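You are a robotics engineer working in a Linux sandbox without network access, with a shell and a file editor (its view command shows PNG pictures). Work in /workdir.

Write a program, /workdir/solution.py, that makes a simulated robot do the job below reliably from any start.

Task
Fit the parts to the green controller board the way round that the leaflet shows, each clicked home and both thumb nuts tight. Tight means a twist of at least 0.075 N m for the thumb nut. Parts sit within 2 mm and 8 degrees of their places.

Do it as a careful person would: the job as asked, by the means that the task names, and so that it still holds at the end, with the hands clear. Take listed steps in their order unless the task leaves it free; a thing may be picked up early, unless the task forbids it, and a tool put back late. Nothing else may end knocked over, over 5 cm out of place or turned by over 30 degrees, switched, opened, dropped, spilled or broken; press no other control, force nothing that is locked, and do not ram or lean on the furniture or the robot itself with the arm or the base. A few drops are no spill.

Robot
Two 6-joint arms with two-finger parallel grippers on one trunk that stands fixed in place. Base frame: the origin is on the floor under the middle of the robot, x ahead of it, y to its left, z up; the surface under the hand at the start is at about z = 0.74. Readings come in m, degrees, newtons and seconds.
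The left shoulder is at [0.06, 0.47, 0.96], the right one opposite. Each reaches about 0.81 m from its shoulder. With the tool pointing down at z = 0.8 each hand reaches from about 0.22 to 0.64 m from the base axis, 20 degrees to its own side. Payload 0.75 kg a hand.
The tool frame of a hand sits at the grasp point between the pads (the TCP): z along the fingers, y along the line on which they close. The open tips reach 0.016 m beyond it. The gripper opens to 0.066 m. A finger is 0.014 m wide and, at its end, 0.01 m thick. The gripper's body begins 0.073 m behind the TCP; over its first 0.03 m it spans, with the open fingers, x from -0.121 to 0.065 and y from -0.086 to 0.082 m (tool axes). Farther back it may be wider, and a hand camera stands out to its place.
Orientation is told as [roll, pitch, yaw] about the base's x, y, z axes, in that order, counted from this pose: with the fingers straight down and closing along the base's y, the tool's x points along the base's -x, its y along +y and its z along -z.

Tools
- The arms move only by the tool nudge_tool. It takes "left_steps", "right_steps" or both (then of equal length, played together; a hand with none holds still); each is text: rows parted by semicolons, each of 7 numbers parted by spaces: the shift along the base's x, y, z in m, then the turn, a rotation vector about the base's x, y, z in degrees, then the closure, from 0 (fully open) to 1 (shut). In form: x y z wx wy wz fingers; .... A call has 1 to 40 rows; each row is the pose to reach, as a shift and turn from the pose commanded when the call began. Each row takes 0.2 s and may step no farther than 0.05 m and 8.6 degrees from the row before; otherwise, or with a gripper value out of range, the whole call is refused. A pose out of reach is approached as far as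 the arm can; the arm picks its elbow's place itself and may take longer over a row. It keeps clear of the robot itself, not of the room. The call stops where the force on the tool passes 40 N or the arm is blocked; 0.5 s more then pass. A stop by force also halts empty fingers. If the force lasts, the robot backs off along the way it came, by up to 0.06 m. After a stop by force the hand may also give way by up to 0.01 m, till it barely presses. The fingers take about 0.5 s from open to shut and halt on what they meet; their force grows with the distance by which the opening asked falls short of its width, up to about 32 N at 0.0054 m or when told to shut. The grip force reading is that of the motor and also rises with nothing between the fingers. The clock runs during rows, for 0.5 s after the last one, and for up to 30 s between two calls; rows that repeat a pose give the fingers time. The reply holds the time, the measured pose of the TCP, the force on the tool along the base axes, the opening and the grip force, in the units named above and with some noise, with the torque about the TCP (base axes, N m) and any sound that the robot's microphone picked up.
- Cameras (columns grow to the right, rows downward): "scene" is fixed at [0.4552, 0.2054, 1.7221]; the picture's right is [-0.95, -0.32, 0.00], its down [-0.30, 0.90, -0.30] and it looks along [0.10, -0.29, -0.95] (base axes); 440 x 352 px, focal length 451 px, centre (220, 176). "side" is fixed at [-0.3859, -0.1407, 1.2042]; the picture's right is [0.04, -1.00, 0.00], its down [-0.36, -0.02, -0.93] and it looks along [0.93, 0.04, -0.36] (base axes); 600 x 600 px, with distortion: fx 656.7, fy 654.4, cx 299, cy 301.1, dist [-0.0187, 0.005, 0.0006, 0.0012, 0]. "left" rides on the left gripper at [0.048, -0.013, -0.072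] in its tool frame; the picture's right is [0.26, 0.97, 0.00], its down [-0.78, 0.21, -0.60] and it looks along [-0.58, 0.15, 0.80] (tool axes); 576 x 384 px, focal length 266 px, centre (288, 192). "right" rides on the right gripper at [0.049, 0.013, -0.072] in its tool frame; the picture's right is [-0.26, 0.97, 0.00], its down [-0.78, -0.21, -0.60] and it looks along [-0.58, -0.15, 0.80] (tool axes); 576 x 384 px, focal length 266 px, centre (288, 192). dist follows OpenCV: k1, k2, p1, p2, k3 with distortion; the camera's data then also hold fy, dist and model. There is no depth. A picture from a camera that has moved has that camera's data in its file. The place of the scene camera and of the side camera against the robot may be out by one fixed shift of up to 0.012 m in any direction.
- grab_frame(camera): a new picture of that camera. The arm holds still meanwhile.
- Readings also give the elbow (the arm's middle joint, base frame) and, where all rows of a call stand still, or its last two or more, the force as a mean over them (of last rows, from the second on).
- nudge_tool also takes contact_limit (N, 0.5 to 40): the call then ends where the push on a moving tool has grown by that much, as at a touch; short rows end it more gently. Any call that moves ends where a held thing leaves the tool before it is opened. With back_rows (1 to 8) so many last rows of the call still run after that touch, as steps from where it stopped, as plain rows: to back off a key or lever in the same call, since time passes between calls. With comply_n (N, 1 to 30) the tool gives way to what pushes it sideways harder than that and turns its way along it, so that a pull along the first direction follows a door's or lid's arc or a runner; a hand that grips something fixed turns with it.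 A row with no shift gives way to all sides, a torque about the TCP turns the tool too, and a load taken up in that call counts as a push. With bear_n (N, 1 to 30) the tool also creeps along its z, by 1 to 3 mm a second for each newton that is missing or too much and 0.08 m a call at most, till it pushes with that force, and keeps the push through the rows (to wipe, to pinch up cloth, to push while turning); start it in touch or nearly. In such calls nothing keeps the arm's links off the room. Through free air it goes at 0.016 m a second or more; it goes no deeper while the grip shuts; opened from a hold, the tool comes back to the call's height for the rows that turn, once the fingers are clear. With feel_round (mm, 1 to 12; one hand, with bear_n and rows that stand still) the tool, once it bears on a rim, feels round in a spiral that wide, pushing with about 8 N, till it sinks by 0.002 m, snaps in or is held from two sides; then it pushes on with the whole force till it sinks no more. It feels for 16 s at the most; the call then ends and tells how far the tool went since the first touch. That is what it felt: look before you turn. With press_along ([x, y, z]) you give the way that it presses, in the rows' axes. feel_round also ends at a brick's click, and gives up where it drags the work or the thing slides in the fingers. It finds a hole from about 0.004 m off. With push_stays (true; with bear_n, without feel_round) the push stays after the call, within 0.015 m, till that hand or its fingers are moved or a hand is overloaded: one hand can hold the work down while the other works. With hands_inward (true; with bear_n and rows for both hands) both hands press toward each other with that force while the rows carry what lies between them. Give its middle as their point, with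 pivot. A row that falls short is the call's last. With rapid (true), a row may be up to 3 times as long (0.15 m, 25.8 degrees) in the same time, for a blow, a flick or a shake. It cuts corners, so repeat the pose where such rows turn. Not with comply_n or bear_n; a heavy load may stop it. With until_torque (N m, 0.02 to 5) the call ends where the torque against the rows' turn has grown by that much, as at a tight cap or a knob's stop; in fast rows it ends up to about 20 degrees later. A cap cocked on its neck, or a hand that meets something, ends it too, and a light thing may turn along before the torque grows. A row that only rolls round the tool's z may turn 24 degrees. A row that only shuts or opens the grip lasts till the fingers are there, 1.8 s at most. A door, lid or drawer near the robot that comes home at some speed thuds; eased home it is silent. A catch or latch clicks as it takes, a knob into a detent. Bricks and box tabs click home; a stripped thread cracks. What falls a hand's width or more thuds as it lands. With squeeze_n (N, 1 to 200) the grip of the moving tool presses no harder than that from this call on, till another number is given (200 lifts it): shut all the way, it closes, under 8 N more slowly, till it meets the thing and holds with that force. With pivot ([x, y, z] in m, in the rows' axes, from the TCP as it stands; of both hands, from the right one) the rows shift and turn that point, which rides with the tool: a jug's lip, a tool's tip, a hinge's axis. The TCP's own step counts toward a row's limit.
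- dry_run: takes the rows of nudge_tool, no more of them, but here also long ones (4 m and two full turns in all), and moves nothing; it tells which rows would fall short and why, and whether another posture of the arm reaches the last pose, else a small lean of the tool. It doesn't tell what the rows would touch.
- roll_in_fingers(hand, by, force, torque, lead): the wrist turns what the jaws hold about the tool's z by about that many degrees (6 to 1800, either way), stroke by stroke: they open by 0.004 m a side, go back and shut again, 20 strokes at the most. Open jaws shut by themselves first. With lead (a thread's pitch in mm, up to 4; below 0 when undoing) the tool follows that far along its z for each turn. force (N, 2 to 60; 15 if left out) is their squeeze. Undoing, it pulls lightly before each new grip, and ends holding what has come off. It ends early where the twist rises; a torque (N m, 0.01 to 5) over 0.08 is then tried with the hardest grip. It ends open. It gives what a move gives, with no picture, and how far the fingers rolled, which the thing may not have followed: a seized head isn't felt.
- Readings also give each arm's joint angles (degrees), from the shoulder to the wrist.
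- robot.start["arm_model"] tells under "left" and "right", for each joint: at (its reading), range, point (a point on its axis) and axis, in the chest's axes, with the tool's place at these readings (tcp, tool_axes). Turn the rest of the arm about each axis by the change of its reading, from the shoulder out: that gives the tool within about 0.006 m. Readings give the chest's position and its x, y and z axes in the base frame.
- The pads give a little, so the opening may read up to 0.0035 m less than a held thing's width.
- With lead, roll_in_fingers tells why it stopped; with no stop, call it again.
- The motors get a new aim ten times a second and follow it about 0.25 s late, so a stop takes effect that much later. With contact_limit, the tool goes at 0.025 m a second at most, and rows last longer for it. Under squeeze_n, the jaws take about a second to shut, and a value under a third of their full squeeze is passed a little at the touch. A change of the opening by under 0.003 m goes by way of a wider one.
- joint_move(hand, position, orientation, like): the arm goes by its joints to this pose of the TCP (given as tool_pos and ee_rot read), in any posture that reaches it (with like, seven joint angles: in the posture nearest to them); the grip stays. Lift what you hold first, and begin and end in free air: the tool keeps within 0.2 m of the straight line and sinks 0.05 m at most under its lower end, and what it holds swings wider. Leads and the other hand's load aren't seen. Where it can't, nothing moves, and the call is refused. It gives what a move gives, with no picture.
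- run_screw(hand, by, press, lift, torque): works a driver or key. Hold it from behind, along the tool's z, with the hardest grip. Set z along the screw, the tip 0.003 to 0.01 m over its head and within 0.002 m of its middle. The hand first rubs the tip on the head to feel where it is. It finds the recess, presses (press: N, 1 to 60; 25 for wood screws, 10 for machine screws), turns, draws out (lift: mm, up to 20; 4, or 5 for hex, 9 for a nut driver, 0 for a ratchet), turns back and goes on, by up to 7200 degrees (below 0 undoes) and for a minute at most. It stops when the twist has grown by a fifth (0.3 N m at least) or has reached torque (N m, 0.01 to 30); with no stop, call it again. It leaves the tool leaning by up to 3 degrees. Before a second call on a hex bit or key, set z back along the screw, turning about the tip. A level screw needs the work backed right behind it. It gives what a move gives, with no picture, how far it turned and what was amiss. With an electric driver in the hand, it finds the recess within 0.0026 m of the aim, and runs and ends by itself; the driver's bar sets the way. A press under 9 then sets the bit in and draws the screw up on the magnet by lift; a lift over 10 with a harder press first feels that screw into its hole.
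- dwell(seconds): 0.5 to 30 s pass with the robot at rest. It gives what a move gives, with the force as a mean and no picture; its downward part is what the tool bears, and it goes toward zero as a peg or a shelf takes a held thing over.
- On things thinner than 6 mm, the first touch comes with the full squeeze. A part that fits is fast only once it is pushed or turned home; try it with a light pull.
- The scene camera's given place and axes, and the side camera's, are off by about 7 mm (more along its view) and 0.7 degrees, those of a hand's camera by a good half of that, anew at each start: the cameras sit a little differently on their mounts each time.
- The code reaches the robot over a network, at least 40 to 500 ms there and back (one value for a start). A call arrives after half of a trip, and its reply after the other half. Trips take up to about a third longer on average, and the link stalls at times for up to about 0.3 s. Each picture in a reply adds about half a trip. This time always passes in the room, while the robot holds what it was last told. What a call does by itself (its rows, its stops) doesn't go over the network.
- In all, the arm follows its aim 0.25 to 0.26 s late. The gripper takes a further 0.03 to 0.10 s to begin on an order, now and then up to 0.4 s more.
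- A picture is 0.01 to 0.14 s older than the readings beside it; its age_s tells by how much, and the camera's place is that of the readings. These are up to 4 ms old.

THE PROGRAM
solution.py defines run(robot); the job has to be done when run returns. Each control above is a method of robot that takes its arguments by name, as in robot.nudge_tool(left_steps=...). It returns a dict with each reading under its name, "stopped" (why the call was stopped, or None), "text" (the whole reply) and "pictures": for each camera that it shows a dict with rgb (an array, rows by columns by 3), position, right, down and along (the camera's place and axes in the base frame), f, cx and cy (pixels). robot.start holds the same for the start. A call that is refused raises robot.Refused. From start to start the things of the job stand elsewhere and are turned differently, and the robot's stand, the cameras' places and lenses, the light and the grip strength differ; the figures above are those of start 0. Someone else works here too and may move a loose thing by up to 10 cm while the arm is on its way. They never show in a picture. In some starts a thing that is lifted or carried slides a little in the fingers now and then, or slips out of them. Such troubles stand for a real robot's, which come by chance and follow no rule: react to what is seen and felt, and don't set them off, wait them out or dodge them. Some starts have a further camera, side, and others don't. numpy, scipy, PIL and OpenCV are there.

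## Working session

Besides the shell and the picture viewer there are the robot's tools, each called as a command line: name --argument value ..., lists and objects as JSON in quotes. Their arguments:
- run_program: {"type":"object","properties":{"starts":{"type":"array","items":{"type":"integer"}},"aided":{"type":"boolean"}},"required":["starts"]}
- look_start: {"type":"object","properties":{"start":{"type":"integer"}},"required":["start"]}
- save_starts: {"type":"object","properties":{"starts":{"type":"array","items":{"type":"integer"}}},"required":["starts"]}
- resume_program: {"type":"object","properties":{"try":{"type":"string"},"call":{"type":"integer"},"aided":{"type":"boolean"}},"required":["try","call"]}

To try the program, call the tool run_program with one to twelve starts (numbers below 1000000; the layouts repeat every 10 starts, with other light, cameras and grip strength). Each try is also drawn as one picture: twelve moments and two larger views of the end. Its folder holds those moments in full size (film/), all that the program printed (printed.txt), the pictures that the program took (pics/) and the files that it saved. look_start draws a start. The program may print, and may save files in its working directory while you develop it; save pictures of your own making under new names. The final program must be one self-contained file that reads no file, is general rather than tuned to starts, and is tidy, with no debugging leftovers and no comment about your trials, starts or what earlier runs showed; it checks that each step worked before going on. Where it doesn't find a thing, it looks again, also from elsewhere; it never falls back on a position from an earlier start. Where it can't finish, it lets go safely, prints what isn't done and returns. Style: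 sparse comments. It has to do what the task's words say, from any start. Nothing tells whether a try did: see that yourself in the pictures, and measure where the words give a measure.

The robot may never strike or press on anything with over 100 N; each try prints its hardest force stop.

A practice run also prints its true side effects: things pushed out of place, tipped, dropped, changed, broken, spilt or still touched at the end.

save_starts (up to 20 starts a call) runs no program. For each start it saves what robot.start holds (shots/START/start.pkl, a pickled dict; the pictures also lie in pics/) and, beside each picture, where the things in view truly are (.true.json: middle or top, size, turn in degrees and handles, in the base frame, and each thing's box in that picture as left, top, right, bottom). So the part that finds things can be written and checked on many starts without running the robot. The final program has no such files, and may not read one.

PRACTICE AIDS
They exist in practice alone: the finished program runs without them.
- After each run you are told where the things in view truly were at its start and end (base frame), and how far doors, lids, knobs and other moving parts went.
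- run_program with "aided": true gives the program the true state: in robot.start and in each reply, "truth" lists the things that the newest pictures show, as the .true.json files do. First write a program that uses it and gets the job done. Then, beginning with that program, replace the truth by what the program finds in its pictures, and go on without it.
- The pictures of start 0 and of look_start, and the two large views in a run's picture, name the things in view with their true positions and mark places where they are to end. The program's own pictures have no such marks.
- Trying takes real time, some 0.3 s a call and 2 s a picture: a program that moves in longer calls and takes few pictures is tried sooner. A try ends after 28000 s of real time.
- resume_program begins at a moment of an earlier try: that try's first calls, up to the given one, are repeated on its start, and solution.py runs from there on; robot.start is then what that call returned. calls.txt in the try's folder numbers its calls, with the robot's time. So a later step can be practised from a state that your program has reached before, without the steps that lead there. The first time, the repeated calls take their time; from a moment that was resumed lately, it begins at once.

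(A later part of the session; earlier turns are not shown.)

run_program --starts '[10,13,15,18]' --aided true

```text
start 10: the program ran to its end; ended at 263 s after 110 calls; force stops 0; side effects: none; picture: runs/013_start10/film.png
truly, at the start (base frame, m): driver module middle [0.571, -0.091, 0.751], turned 170.0 degrees; driver module middle [0.4, -0.215, 0.751], turned 17.0 degrees; driver module middle [0.532, 0.009, 0.751], turned 62.0 degrees; plug-in relay middle [0.337, -0.103, 0.755], turned 34.0 degrees; plug-in relay middle [0.285, -0.196, 0.755], turned -133.0 degrees; processor module middle [0.626, 0.021, 0.747], turned 58.0 degrees; radio module middle [0.453, -0.097, 0.751], turned -53.0 degrees; wide terminal block middle [0.386, -0.139, 0.751], turned -17.0 degrees; narrow terminal block middle [0.412, -0.175, 0.751], turned -173.0 degrees; cartridge fuse middle [0.582, -0.01, 0.751], turned -142.0 degrees; display module middle [0.348, -0.352, 0.748], turned 67.0 degrees; thumb nut middle [0.561, 0.048, 0.746], turned 69.0 degrees; thumb nut middle [0.396, -0.019, 0.746], turned 129.0 degrees; push-on knob middle [0.405, -0.068, 0.748], turned -83.0 degrees; controller leaflet middle [0.743, -0.322, 0.873], turned -151.0 degrees
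truly, at the end (base frame, m): driver module middle [0.571, -0.091, 0.751], turned 170.0 degrees; driver module middle [0.4, -0.215, 0.751], turned 17.0 degrees; driver module middle [0.532, 0.009, 0.751], turned 62.0 degrees; plug-in relay middle [0.337, -0.103, 0.755], turned 34.0 degrees; plug-in relay middle [0.285, -0.196, 0.755], turned -133.0 degrees; processor module middle [0.626, 0.021, 0.747], turned 58.0 degrees; radio module middle [0.453, -0.097, 0.751], turned -53.0 degrees; wide terminal block middle [0.386, -0.139, 0.751], turned -17.0 degrees; narrow terminal block middle [0.412, -0.175, 0.751], turned -173.0 degrees; cartridge fuse middle [0.516, -0.048, 0.751], turned -143.0 degrees; display module middle [0.348, -0.352, 0.748], turned 67.0 degrees; thumb nut middle [0.561, 0.048, 0.746], turned 69.0 degrees; thumb nut middle [0.396, -0.019, 0.746], turned 129.0 degrees; push-on knob middle [0.405, -0.068, 0.748], turned -83.0 degrees; controller leaflet middle [0.743, -0.322, 0.873], turned -151.0 degrees
truly, parts that move: brown mailer left lid wing turns from 90 (shut) to 0 (open) degrees: 0 at the start, 0 to 0 on the way, 0 at the end
spot 0.7070512771606445 [ 522.03 -222.38  762.5 ]
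79 88 49 74 99 85 right [ 0.   -0.16  0.21 -0.06  0.95 -1.46] [ 4.3   0.91 -6.57 -0.05 -0.14  0.27] [ 508.81 -227.05  762.49] -135.11516867528223
leaflet (103.3, -17.0) 0.3711113
14 parts
helper 217.0
helper 311.0
helper 199.0

start 13: the program ran to its end; ended at 218 s after 109 calls; force stops 0; side effects: none; picture: runs/013_start13/film.png
truly, at the start (base frame, m): driver module middle [0.516, 0.002, 0.751], turned -172.0 degrees; driver module middle [0.365, -0.158, 0.751], turned 116.0 degrees; driver module middle [0.51, 0.122, 0.751], turned -176.0 degrees; plug-in relay middle [0.31, -0.084, 0.755], turned -23.0 degrees; plug-in relay middle [0.193, -0.32, 0.755], turned -32.0 degrees; processor module middle [0.651, -0.075, 0.747], turned 86.0 degrees; radio module middle [0.274, -0.293, 0.751], turned -55.0 degrees; wide terminal block middle [0.345, -0.254, 0.751], turned -11.0 degrees; narrow terminal block middle [0.303, -0.171, 0.751], turned 22.0 degrees; cartridge fuse middle [0.262, -0.16, 0.751], turned 163.0 degrees; display module middle [0.421, -0.071, 0.748], turned -129.0 degrees; thumb nut middle [0.252, -0.26, 0.746], turned -27.0 degrees; thumb nut middle [0.397, -0.027, 0.746], turned -155.0 degrees; push-on knob middle [0.21, -0.13, 0.748], turned -39.0 degrees; controller leaflet middle [0.563, -0.387, 0.873], turned -144.0 degrees; mailer leaflet middle [0.204, -0.809, 0.873], turned -135.0 degrees
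truly, at the end (base frame, m): driver module middle [0.516, 0.002, 0.751], turned -172.0 degrees; driver module middle [0.365, -0.158, 0.751], turned 116.0 degrees; driver module middle [0.51, 0.122, 0.751], turned -176.0 degrees; plug-in relay middle [0.31, -0.084, 0.755], turned -23.0 degrees; plug-in relay middle [0.193, -0.32, 0.755], turned -32.0 degrees; processor module middle [0.651, -0.075, 0.747], turned 86.0 degrees; radio module middle [0.274, -0.293, 0.751], turned -55.0 degrees; wide terminal block middle [0.272, -0.231, 0.751], turned -16.0 degrees; narrow terminal block middle [0.303, -0.171, 0.751], turned 22.0 degrees; cartridge fuse middle [0.262, -0.16, 0.751], turned 163.0 degrees; display module middle [0.421, -0.071, 0.748], turned -129.0 degrees; thumb nut middle [0.252, -0.26, 0.746], turned -27.0 degrees; thumb nut middle [0.397, -0.027, 0.746], turned -155.0 degrees; push-on knob middle [0.21, -0.13, 0.748], turned -39.0 degrees; controller leaflet middle [0.563, -0.387, 0.873], turned -144.0 degrees
spot 0.6755502223968506 [ 503.56 -202.8   762.5 ]
76 95 60 77 99 77 right [-0.   -0.44  0.63  3.3   1.31 -3.53] [-4.62 -0.07  3.81  0.08  0.24 -0.09] [ 465.23 -181.07  762.46] -134.06922344631846
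leaflet (113.3, -8.0) 0.3476887
14 parts
helper 220.0
helper 221.0
helper 196.0

start 15: the program ran to its end; ended at 200 s after 109 calls; force stops 0; side effects: none; picture: runs/013_start15/film.png
truly, at the start (base frame, m): driver module middle [0.383, 0.198, 0.751], turned -159.0 degrees; driver module middle [0.343, 0.503, 0.751], turned -146.0 degrees; driver module middle [0.298, 0.375, 0.751], turned -17.0 degrees; plug-in relay middle [0.444, -0.06, 0.755], turned 179.0 degrees; plug-in relay middle [0.412, -0.003, 0.755], turned 60.0 degrees; processor module middle [0.496, 0.45, 0.747], turned -124.0 degrees; radio module middle [0.385, 0.25, 0.751], turned 174.0 degrees; wide terminal block middle [0.397, 0.504, 0.751], turned -153.0 degrees; narrow terminal block middle [0.383, 0.383, 0.751], turned -75.0 degrees; cartridge fuse middle [0.388, 0.327, 0.751], turned 6.0 degrees; display module middle [0.394, 0.084, 0.748], turned -70.0 degrees; thumb nut middle [0.325, 0.25, 0.746], turned 82.0 degrees; thumb nut middle [0.49, 0.036, 0.746], turned 60.0 degrees; push-on knob middle [0.317, 0.207, 0.748], turned 177.0 degrees; brown mailer left inner wall middle [0.385, -0.264, 0.741], turned to -0.0 degrees (shut 90.0, open 0.0); brown mailer left wall top middle [0.385, -0.293, 0.741], turned to -0.0 degrees (shut 90.0, open 0.0)
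truly, at the end (base frame, m): driver module middle [0.383, 0.198, 0.751], turned -159.0 degrees; driver module middle [0.343, 0.503, 0.751], turned -146.0 degrees; driver module middle [0.298, 0.375, 0.751], turned -17.0 degrees; plug-in relay middle [0.444, -0.06, 0.755], turned 179.0 degrees; plug-in relay middle [0.412, -0.003, 0.755], turned 60.0 degrees; processor module middle [0.496, 0.45, 0.747], turned -124.0 degrees; radio module middle [0.385, 0.25, 0.751], turned 174.0 degrees; wide terminal block middle [0.397, 0.504, 0.751], turned -153.0 degrees; narrow terminal block middle [0.383, 0.383, 0.751], turned -75.0 degrees; cartridge fuse middle [0.388, 0.327, 0.751], turned 6.0 degrees; display module middle [0.394, 0.084, 0.748], turned -70.0 degrees; thumb nut middle [0.325, 0.25, 0.746], turned 82.0 degrees; thumb nut middle [0.49, 0.036, 0.746], turned 60.0 degrees; push-on knob middle [0.317, 0.207, 0.748], turned 177.0 degrees; controller leaflet middle [0.706, 0.113, 0.873], turned -93.0 degrees; brown mailer left inner wall middle [0.385, -0.264, 0.741], turned to -0.0 degrees (shut 90.0, open 0.0)
truly, parts that move: brown mailer left inner wall turns from 90 (shut) to 0 (open) degrees: -0 at the start, -0 to -0 on the way, -0 at the end; brown mailer left wall top turns from 90 (shut) to 0 (open) degrees: -0 at the start, -0 to -0 on the way, -0 at the end; brown mailer left front ear turns from 90 (shut) to 0 (open) degrees: -0 at the start, -0 to -0 on the way, -0 at the end; brown mailer front wall turns from 90 (shut) to 0 (open) degrees: 0 at the start, 0 to 0 on the way, 0 at the end; brown mailer left outer wall turns from 90 (shut) to 0 (open) degrees: -0 at the start, -0 to -0 on the way, -0 at the end
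spot 0.797977089881897 [528.86 208.76 762.5 ]
95 87 63 53 84 86 left [-0.    0.1  -0.27 -0.01  0.34  1.3 ] [ 1.31  2.34 -1.17 -0.4  -0.48  0.2 ] [524.22 203.3  762.52] -90.3472240087309
leaflet (90.0, -2.0) 0.29753393
14 parts
helper 231.0
helper 269.0
helper 211.0

start 18: the program ran to its end; ended at 235 s after 110 calls; force stops 0; side effects: none; picture: runs/013_start18/film.png
truly, at the start (base frame, m): driver module middle [0.608, -0.099, 0.751], turned -154.0 degrees; driver module middle [0.559, -0.029, 0.751], turned -14.0 degrees; driver module middle [0.641, -0.06, 0.751], turned 7.0 degrees; plug-in relay middle [0.405, -0.356, 0.755], turned 133.0 degrees; plug-in relay middle [0.449, -0.08, 0.755], turned -23.0 degrees; processor module middle [0.663, -0.128, 0.747], turned -22.0 degrees; radio module middle [0.523, 0.111, 0.751], turned 130.0 degrees; wide terminal block middle [0.441, 0.006, 0.751], turned 0.0 degrees; narrow terminal block middle [0.575, 0.016, 0.751], turned -25.0 degrees; cartridge fuse middle [0.49, -0.069, 0.751], turned -74.0 degrees; display module middle [0.317, -0.153, 0.748], turned -67.0 degrees; thumb nut middle [0.326, -0.049, 0.746], turned 143.0 degrees; thumb nut middle [0.347, -0.086, 0.746], turned -63.0 degrees; push-on knob middle [0.376, -0.218, 0.748], turned -8.0 degrees; controller leaflet middle [0.593, -0.444, 0.873], turned -151.0 degrees
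truly, at the end (base frame, m): driver module middle [0.608, -0.099, 0.751], turned -154.0 degrees; driver module middle [0.559, -0.029, 0.751], turned -14.0 degrees; driver module middle [0.641, -0.06, 0.751], turned 7.0 degrees; plug-in relay middle [0.405, -0.356, 0.755], turned 133.0 degrees; plug-in relay middle [0.449, -0.08, 0.755], turned -23.0 degrees; processor module middle [0.729, -0.113, 0.747], turned -60.0 degrees; radio module middle [0.523, 0.111, 0.751], turned 130.0 degrees; wide terminal block middle [0.441, 0.006, 0.751], turned 0.0 degrees; narrow terminal block middle [0.575, 0.016, 0.751], turned -25.0 degrees; cartridge fuse middle [0.49, -0.069, 0.751], turned -74.0 degrees; display module middle [0.317, -0.153, 0.748], turned -67.0 degrees; thumb nut middle [0.326, -0.049, 0.746], turned 143.0 degrees; thumb nut middle [0.347, -0.086, 0.746], turned -63.0 degrees; push-on knob middle [0.376, -0.218, 0.748], turned -8.0 degrees; controller leaflet middle [0.593, -0.444, 0.873], turned -151.0 degrees
truly, parts that move: brown mailer left lid wing turns from 90 (shut) to 0 (open) degrees: 0 at the start, 0 to 0 on the way, 0 at the end; brown mailer left inner wall turns from 90 (shut) to 0 (open) degrees: -0 at the start, -0 to -0 on the way, -0 at the end
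spot 0.716016948223114 [ 523.5 -214.8  762.5]
91 97 59 72 95 85 right [-0.    0.17 -0.46 -0.57  1.97  1.44] [ 6.81  0.8  -2.26 -0.61 -0.16  0.32] [ 509.61 -229.28  762.55] -135.24149886293935
leaflet (137.3, -17.35) 0.25166842
14 parts
helper 216.0
helper 310.0
helper 196.0
```

```bash
cd /workdir; ls; ls src runs; wc -l src/*.py
```

```text
__pycache__
bmap.py
bmap2.py
bmap3.py
bmap4.py
bmap5.py
calib.py
carve.py
crops.py
dev.py
fing.py
fing2.py
mont.py
pdata.py
pics
plot.py
pshow.py
rig.py
runs
sh2.py
shots
show.py
solution.py
src
start0
tmp
vis.py
xh.py
runs:
002_start6
003_start0
004_start3
005_start3
005_start4
006_start4
007_start7
008_start9
009_start3
009_start4
010_start3
010_start4
010_start7
011_start4
012_start3
012_start6
013_start10
013_start13
013_start15
013_start18

src:
__pycache__
board.py
geometry.py
hand.py
match.py
scene.py
shapes.py
survey.py
view.py
  216 src/board.py
  111 src/geometry.py
  148 src/hand.py
  120 src/match.py
  133 src/scene.py
   94 src/shapes.py
   97 src/survey.py
   76 src/view.py
  995 total
```

```bash
cd /workdir; cat src/geometry.py src/shapes.py src/view.py
```

```text
from itertools import product

import cv2
import numpy as np
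from scipy import ndimage
from scipy.optimize import least_squares
from scipy.spatial import ConvexHull
from scipy.spatial.transform import Rotation

# Lengths are in millimetres and angles in degrees; poses are 4x4 matrices.

inv = np.linalg.inv
norm = np.linalg.norm
DOWN = np.diag([-1.0, 1.0, -1.0])
SHOULDER = {'left': np.array([60.0, 470.0, 960.0]), 'right': np.array([60.0, -470.0, 960.0])}
UPPER_ARM, FOREARM, WRIST_TO_TCP, KINK = 305.85, 300.0, 199.7, 11.227


def rz(a):
    c, s = np.cos(np.radians(a)), np.sin(np.radians(a))
    return np.array([[c, -s, 0], [s, c, 0], [0, 0, 1]])


def ry(a):
    c, s = np.cos(np.radians(a)), np.sin(np.radians(a))
    return np.array([[c, 0, s], [0, 1, 0], [-s, 0, c]])


def rotation(vector):
    return cv2.Rodrigues(np.radians(np.asarray(vector, float)))[0]


def rotvec(R):
    return Rotation.from_matrix(R[:3, :3]).as_rotvec(degrees=True)


def pose(R=None, p=(0, 0, 0)):
    T = np.eye(4)
    T[:3, 3] = p
    if R is not None:
        T[:3, :3] = R
    return T


def twist(x):
    return pose(rotation(x[3:6]), x[:3])


def untwist(T):
    return np.r_[T[:3, 3], rotvec(T)]


def shifted(T, d):
    return pose(T[:3, :3], T[:3, 3] + d)


def lifted(T, dz):
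    return shifted(T, (0, 0, dz))


def apply(T, points):
    return np.asarray(points, float) @ T[:3, :3].T + T[:3, 3]


def wrap(a):
    return (a + 180) % 360 - 180


def heading(v):
    return np.degrees(np.arctan2(v[1], v[0]))


def tilt(T):
    return np.degrees(np.arccos(np.clip(T[2, 2], -1, 1)))


def tool_pose(p, yaw, lean=0.0):
    """Fingers down, then leant so that they point ahead along yaw with the camera underneath."""
    return pose(rz(yaw) @ ry(-lean) @ DOWN, p)


def forward(side, q):
    base = rz(q[0])
    fore = base @ ry(q[1] + q[2])
    R = fore @ rz(q[3]) @ ry(q[4]) @ rz(q[5])
    upper = (base @ ry(q[1] + KINK))[:, 2]
    return pose(R, SHOULDER[side] + UPPER_ARM * upper + FOREARM * fore[:, 2] + WRIST_TO_TCP * R[:, 2])


def inverse(side, T):
    """Waist, shoulder, elbow, forearm roll, wrist pitch and wrist roll; stretched out if too far."""
    w = T[:3, 3] - WRIST_TO_TCP * T[:3, 2] - SHOULDER[side]
    c = np.clip((w @ w - UPPER_ARM ** 2 - FOREARM ** 2) / (2 * UPPER_ARM * FOREARM), -1, 1)
    bend = np.arccos(c)
    upper = np.arctan2(np.hypot(w[0], w[1]), w[2])
    upper -= np.arctan2(FOREARM * np.sin(bend), UPPER_ARM + FOREARM * c)
    q = [heading(w), np.degrees(upper) - KINK, np.degrees(bend) + KINK]
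    M = (rz(q[0]) @ ry(q[1] + q[2])).T @ T[:3, :3]
    roll, pitch, spin = heading(M[:, 2]), tilt(M), heading((-M[2, 0], M[2, 1]))
    if abs(roll) > 90:
        roll, pitch, spin = wrap(roll + 180), -pitch, wrap(spin + 180)
    return np.array(q + [roll, pitch, spin])


def jacobian(side, q):
    T = forward(side, q)
    columns = []
    for step in np.eye(6) * 0.01:
        U = forward(side, q + step)
        columns.append(np.r_[U[:3, 3] - T[:3, 3], rotvec(U @ inv(T))] / 0.01)
    return np.array(columns).T
from geometry import *

# Colours are relative to the table's.
BLACK, METAL, WHITE = (0.15, 0.15, 0.15), (0.8, 0.8, 0.8), (1.05, 1.05, 1.05)
PURPLE, ORANGE, BLUE = (0.35, 0.15, 0.5), (1.0, 0.42, 0.15), (0.08, 0.27, 0.75)
RED, GREEN, YELLOW = (0.8, 0.12, 0.1), (0.25, 0.65, 0.33), (0.95, 0.75, 0.15)
BRASS, SCREEN = (0.8, 0.6, 0.2), (0.08, 0.15, 0.25)


def block(x0, x1, y0, y1, z0, z1, colour=BLACK):
    return np.array([(x, y, z) for x in (x0, x1) for y in (y0, y1) for z in (z0, z1)], float), colour


def slab(x, y, length, width, z0, z1, colour=BLACK):
    return block(x - length / 2, x + length / 2, y - width / 2, y + width / 2, z0, z1, colour)


def drum(x, y, radius, z0, z1, colour=BLACK, top=None):
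    angles = np.linspace(0, 2 * np.pi, 24 if radius > 5 else 12, endpoint=False)
    return np.array([(x + r * np.cos(a), y + r * np.sin(a), z)
                     for r, z in ((radius, z0), (top or radius, z1)) for a in angles]), colour


class Shape:
    """A union of coloured convex solids that looks the same after a turn by period (0: by any turn)."""

    def __init__(self, *solids, period=360):
        self.period = period
        self.solids = [(corners, np.unique(ConvexHull(corners).equations.round(6) + 0.0, axis=0), np.array(colour))
                       for corners, colour in solids]
        self.corners = np.vstack([corners for corners, _ in solids])
        self.low, self.high = self.corners.min(0), self.corners.max(0)
        self.centre, self.radius = (self.low + self.high) / 2, norm(self.high - self.low) / 2

    def draw(self, T, u, v):
        """What the rays (u, v, 1) from the origin see of the shape at T, before white."""
        picture = np.ones((len(v), len(u), 3), np.float32)
        nearest = np.zeros(picture.shape[:2], np.float32)
        for corners, planes, colour in self.solids:
            p = apply(T, corners)
            rows, cols = (slice(*np.searchsorted(ticks, [flat.min(), flat.max()]))
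                          for ticks, flat in ((v, p[:, 1] / p[:, 2]), (u, p[:, 0] / p[:, 2])))
            seen = planes @ inv(T)
            a, b, c = (-seen[:, :3] / (seen[:, 3:] + 1e-9)).astype(np.float32).T[..., None, None]
            closeness = a * u[cols] + (b * v[rows, None] + c)
            front = seen[:, 3] > 0
            entry = closeness[front].min(0)
            hit = entry > np.maximum(closeness[~front].max(0), nearest[rows, cols])
            shade = 0.8 + planes[front, :3] @ (0.06, 0.03, 0.2)
            picture[rows, cols][hit] = shade[closeness[front].argmin(0)[hit], None] * colour
            nearest[rows, cols][hit] = entry[hit]
        return picture

    def distance(self, points):
        return np.min([(planes[:, :3] @ points.T + planes[:, 3:]).max(0) for _, planes, _ in self.solids], 0)


def finger(sign, width, length=45.0):
    corners = [(x, sign * (width / 2 + y), 15.6 - up) for up in (0, length)
               for x in (8.2 + 0.2 * up, -1.5 - 0.36 * up) for y in (0.1 * up, 2.25 + 0.44 * up)]
    return np.array(corners), BLACK


def module(length, width, rows, colour, *on_top):
    """A circuit card that stands on rows of pins."""
    under = [slab(0, y, span, 2.5, 6, 8.5) for y, span in rows]
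    pins = [slab(0, y, span - 2, 0.6, 0, 6, BRASS) for y, span in rows]
    return Shape(slab(0, 0, length, width, 8.5, 10.1, colour), *on_top, *under, *pins)


def terminal(poles):
    xs = 5 * (np.arange(poles) - (poles - 1) / 2)
    return Shape(slab(0, -2, 5 * poles, 15, 8, 23, GREEN), slab(0, 0, 5 * poles - 1, 8, 0, 8, GREEN),
                 *[drum(x, -4, 1.9, 22, 23.1, METAL) for x in xs],
                 *[slab(x, -9.4, 3, 0.3, 12, 16) for x in xs])


SHAPES = {
    'driver': module(20.6, 15.6, [(6.35, 20), (-6.35, 20)], PURPLE, drum(-7, 0, 1.7, 10.1, 12, METAL),
                     *[slab(2.5, y, 12, 0.9, 10.1, 22, METAL) for y in (-4.2, -1.4, 1.4, 4.2)]),
    'relay': Shape(slab(0, 0, 28, 13, 7, 31, ORANGE), slab(10, 0, 3.2, 13.1, 8, 31.05, WHITE),
                   slab(-9, 0, 3, 8, 0, 7, METAL), slab(9, 0, 3, 5, 0, 7, METAL)),
    'processor': module(44, 19, [(7.6, 38), (-7.6, 38)], BLUE, slab(-19.5, 0, 9, 7.6, 10.1, 14, METAL),
                        slab(3.5, 0, 7, 7, 10.1, 11.1), slab(14.5, 0, 4, 4, 10.1, 11.6, METAL)),
    'radio': module(22, 17, [(6.35, 15), (-6.35, 15)], RED, slab(-4, 0, 11, 9, 10.1, 13, METAL),
                    drum(6, 0, 2.3, 10.1, 23)),
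    'display': module(80, 34, [(13, 30), (-13, 10)], BLACK, slab(0, 0, 44, 26, 10.1, 16, WHITE),
                      slab(0, 1.5, 39, 17, 15, 16.05, SCREEN)),
    'nut': Shape(drum(0, 0, 8.5, 0, 13, BRASS), drum(0, 0, 2.5, 12, 13.05), period=0),
    'wide terminal': terminal(4),
    'narrow terminal': terminal(2),
    'fuse': Shape(slab(0, 0, 14, 12, 0, 22, YELLOW), slab(0, 0, 9, 7, 21, 22.05, METAL), period=180),
    'knob': Shape(drum(0, 0, 11, 0, 14, WHITE), drum(0, 0, 10, 14, 17, WHITE), period=0),
}
from shapes import *

FOCAL, MIDDLE, SIZE = 266.5, np.array([287.5, 191.5]), (576, 384)
MOUNT = {'left': twist([48.3, -12.75, -72.8, -31.18, -23.97, 72.42]),
         'right': twist([48.3, 12.75, -72.8, -25.72, -33.35, 100.78])}


def project(camera, points):
    p = apply(inv(camera), points)
    return p[..., :2] / np.maximum(p[..., 2:], 1e-3) * FOCAL + MIDDLE


def rays(camera, pixels):
    flat = (np.asarray(pixels, float) - MIDDLE) / FOCAL
    return flat @ camera[:3, :2].T + camera[:3, 2]


def on_level(camera, pixels, z):
    d = rays(camera, pixels)
    return camera[:3, 3] + d * (z - camera[2, 3]) / d[..., 2:]


def sample(image, pixels, border=cv2.BORDER_REPLICATE):
    grid = np.clip(pixels, -1e4, 1e4).astype(np.float32)
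    if grid.ndim == 2:
        return sample(image, grid[None], border)[0]
    return cv2.remap(image, grid, None, cv2.INTER_LINEAR, borderMode=border)


def blur(image, sigma):
    return cv2.GaussianBlur(image, (0, 0), sigma)


def across(runs):
    return runs[..., ::-1] * (1, -1) / (norm(runs, axis=-1, keepdims=True) + 1e-9)


def white_of(rgb):
    """The commonest of the pale tints in a picture."""
    pixels = cv2.resize(rgb, None, fx=0.125, fy=0.125, interpolation=cv2.INTER_AREA).reshape(-1, 3) + 1.0
    tints = pixels / pixels.mean(1, keepdims=True)
    weights = np.minimum(pixels.mean(1), 80) ** 2 * (pixels.max(1) < 250) + 1e-6
    white = np.ones(3)
    for spread in (0.25, 0.15, 0.1, 0.07, 0.05):
        white = np.average(tints, 0, weights * np.exp(-0.5 * (norm(tints - white, axis=1) / spread) ** 2) + 1e-30)
    return white.astype(np.float32)


class View:
    """A hand camera's picture, with the joint readings at the time."""

    def __init__(self, hand, picture, width):
        self.hand, self.width, self.rgb = hand, width, picture['rgb']
        axes = np.array([picture['right'], picture['down'], picture['along']]).T
        camera = pose(Rotation.from_matrix(axes).as_matrix(), np.array(picture['position']) * 1000)
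        self.joints = inverse(hand.side, camera @ inv(MOUNT[hand.side]))
        self.white = white_of(self.rgb)

    @property
    def tool(self):
        return forward(self.hand.side, self.joints + self.hand.offsets)

    @property
    def camera(self):
        return self.tool @ self.hand.mount

    def image(self):
        return self.rgb.astype(np.float32)

    def clear(self):
        """1 where the fingers don't hide the scene."""
        mask = np.ones(self.rgb.shape[:2], np.uint8)
        for sign in (1, -1):
            corners = project(self.hand.mount, finger(sign, self.width, 70)[0])
            cv2.fillConvexPoly(mask, cv2.convexHull(corners.astype(np.int32)), 0)
        return cv2.erode(mask, np.ones((7, 7))).astype(np.float32)
```

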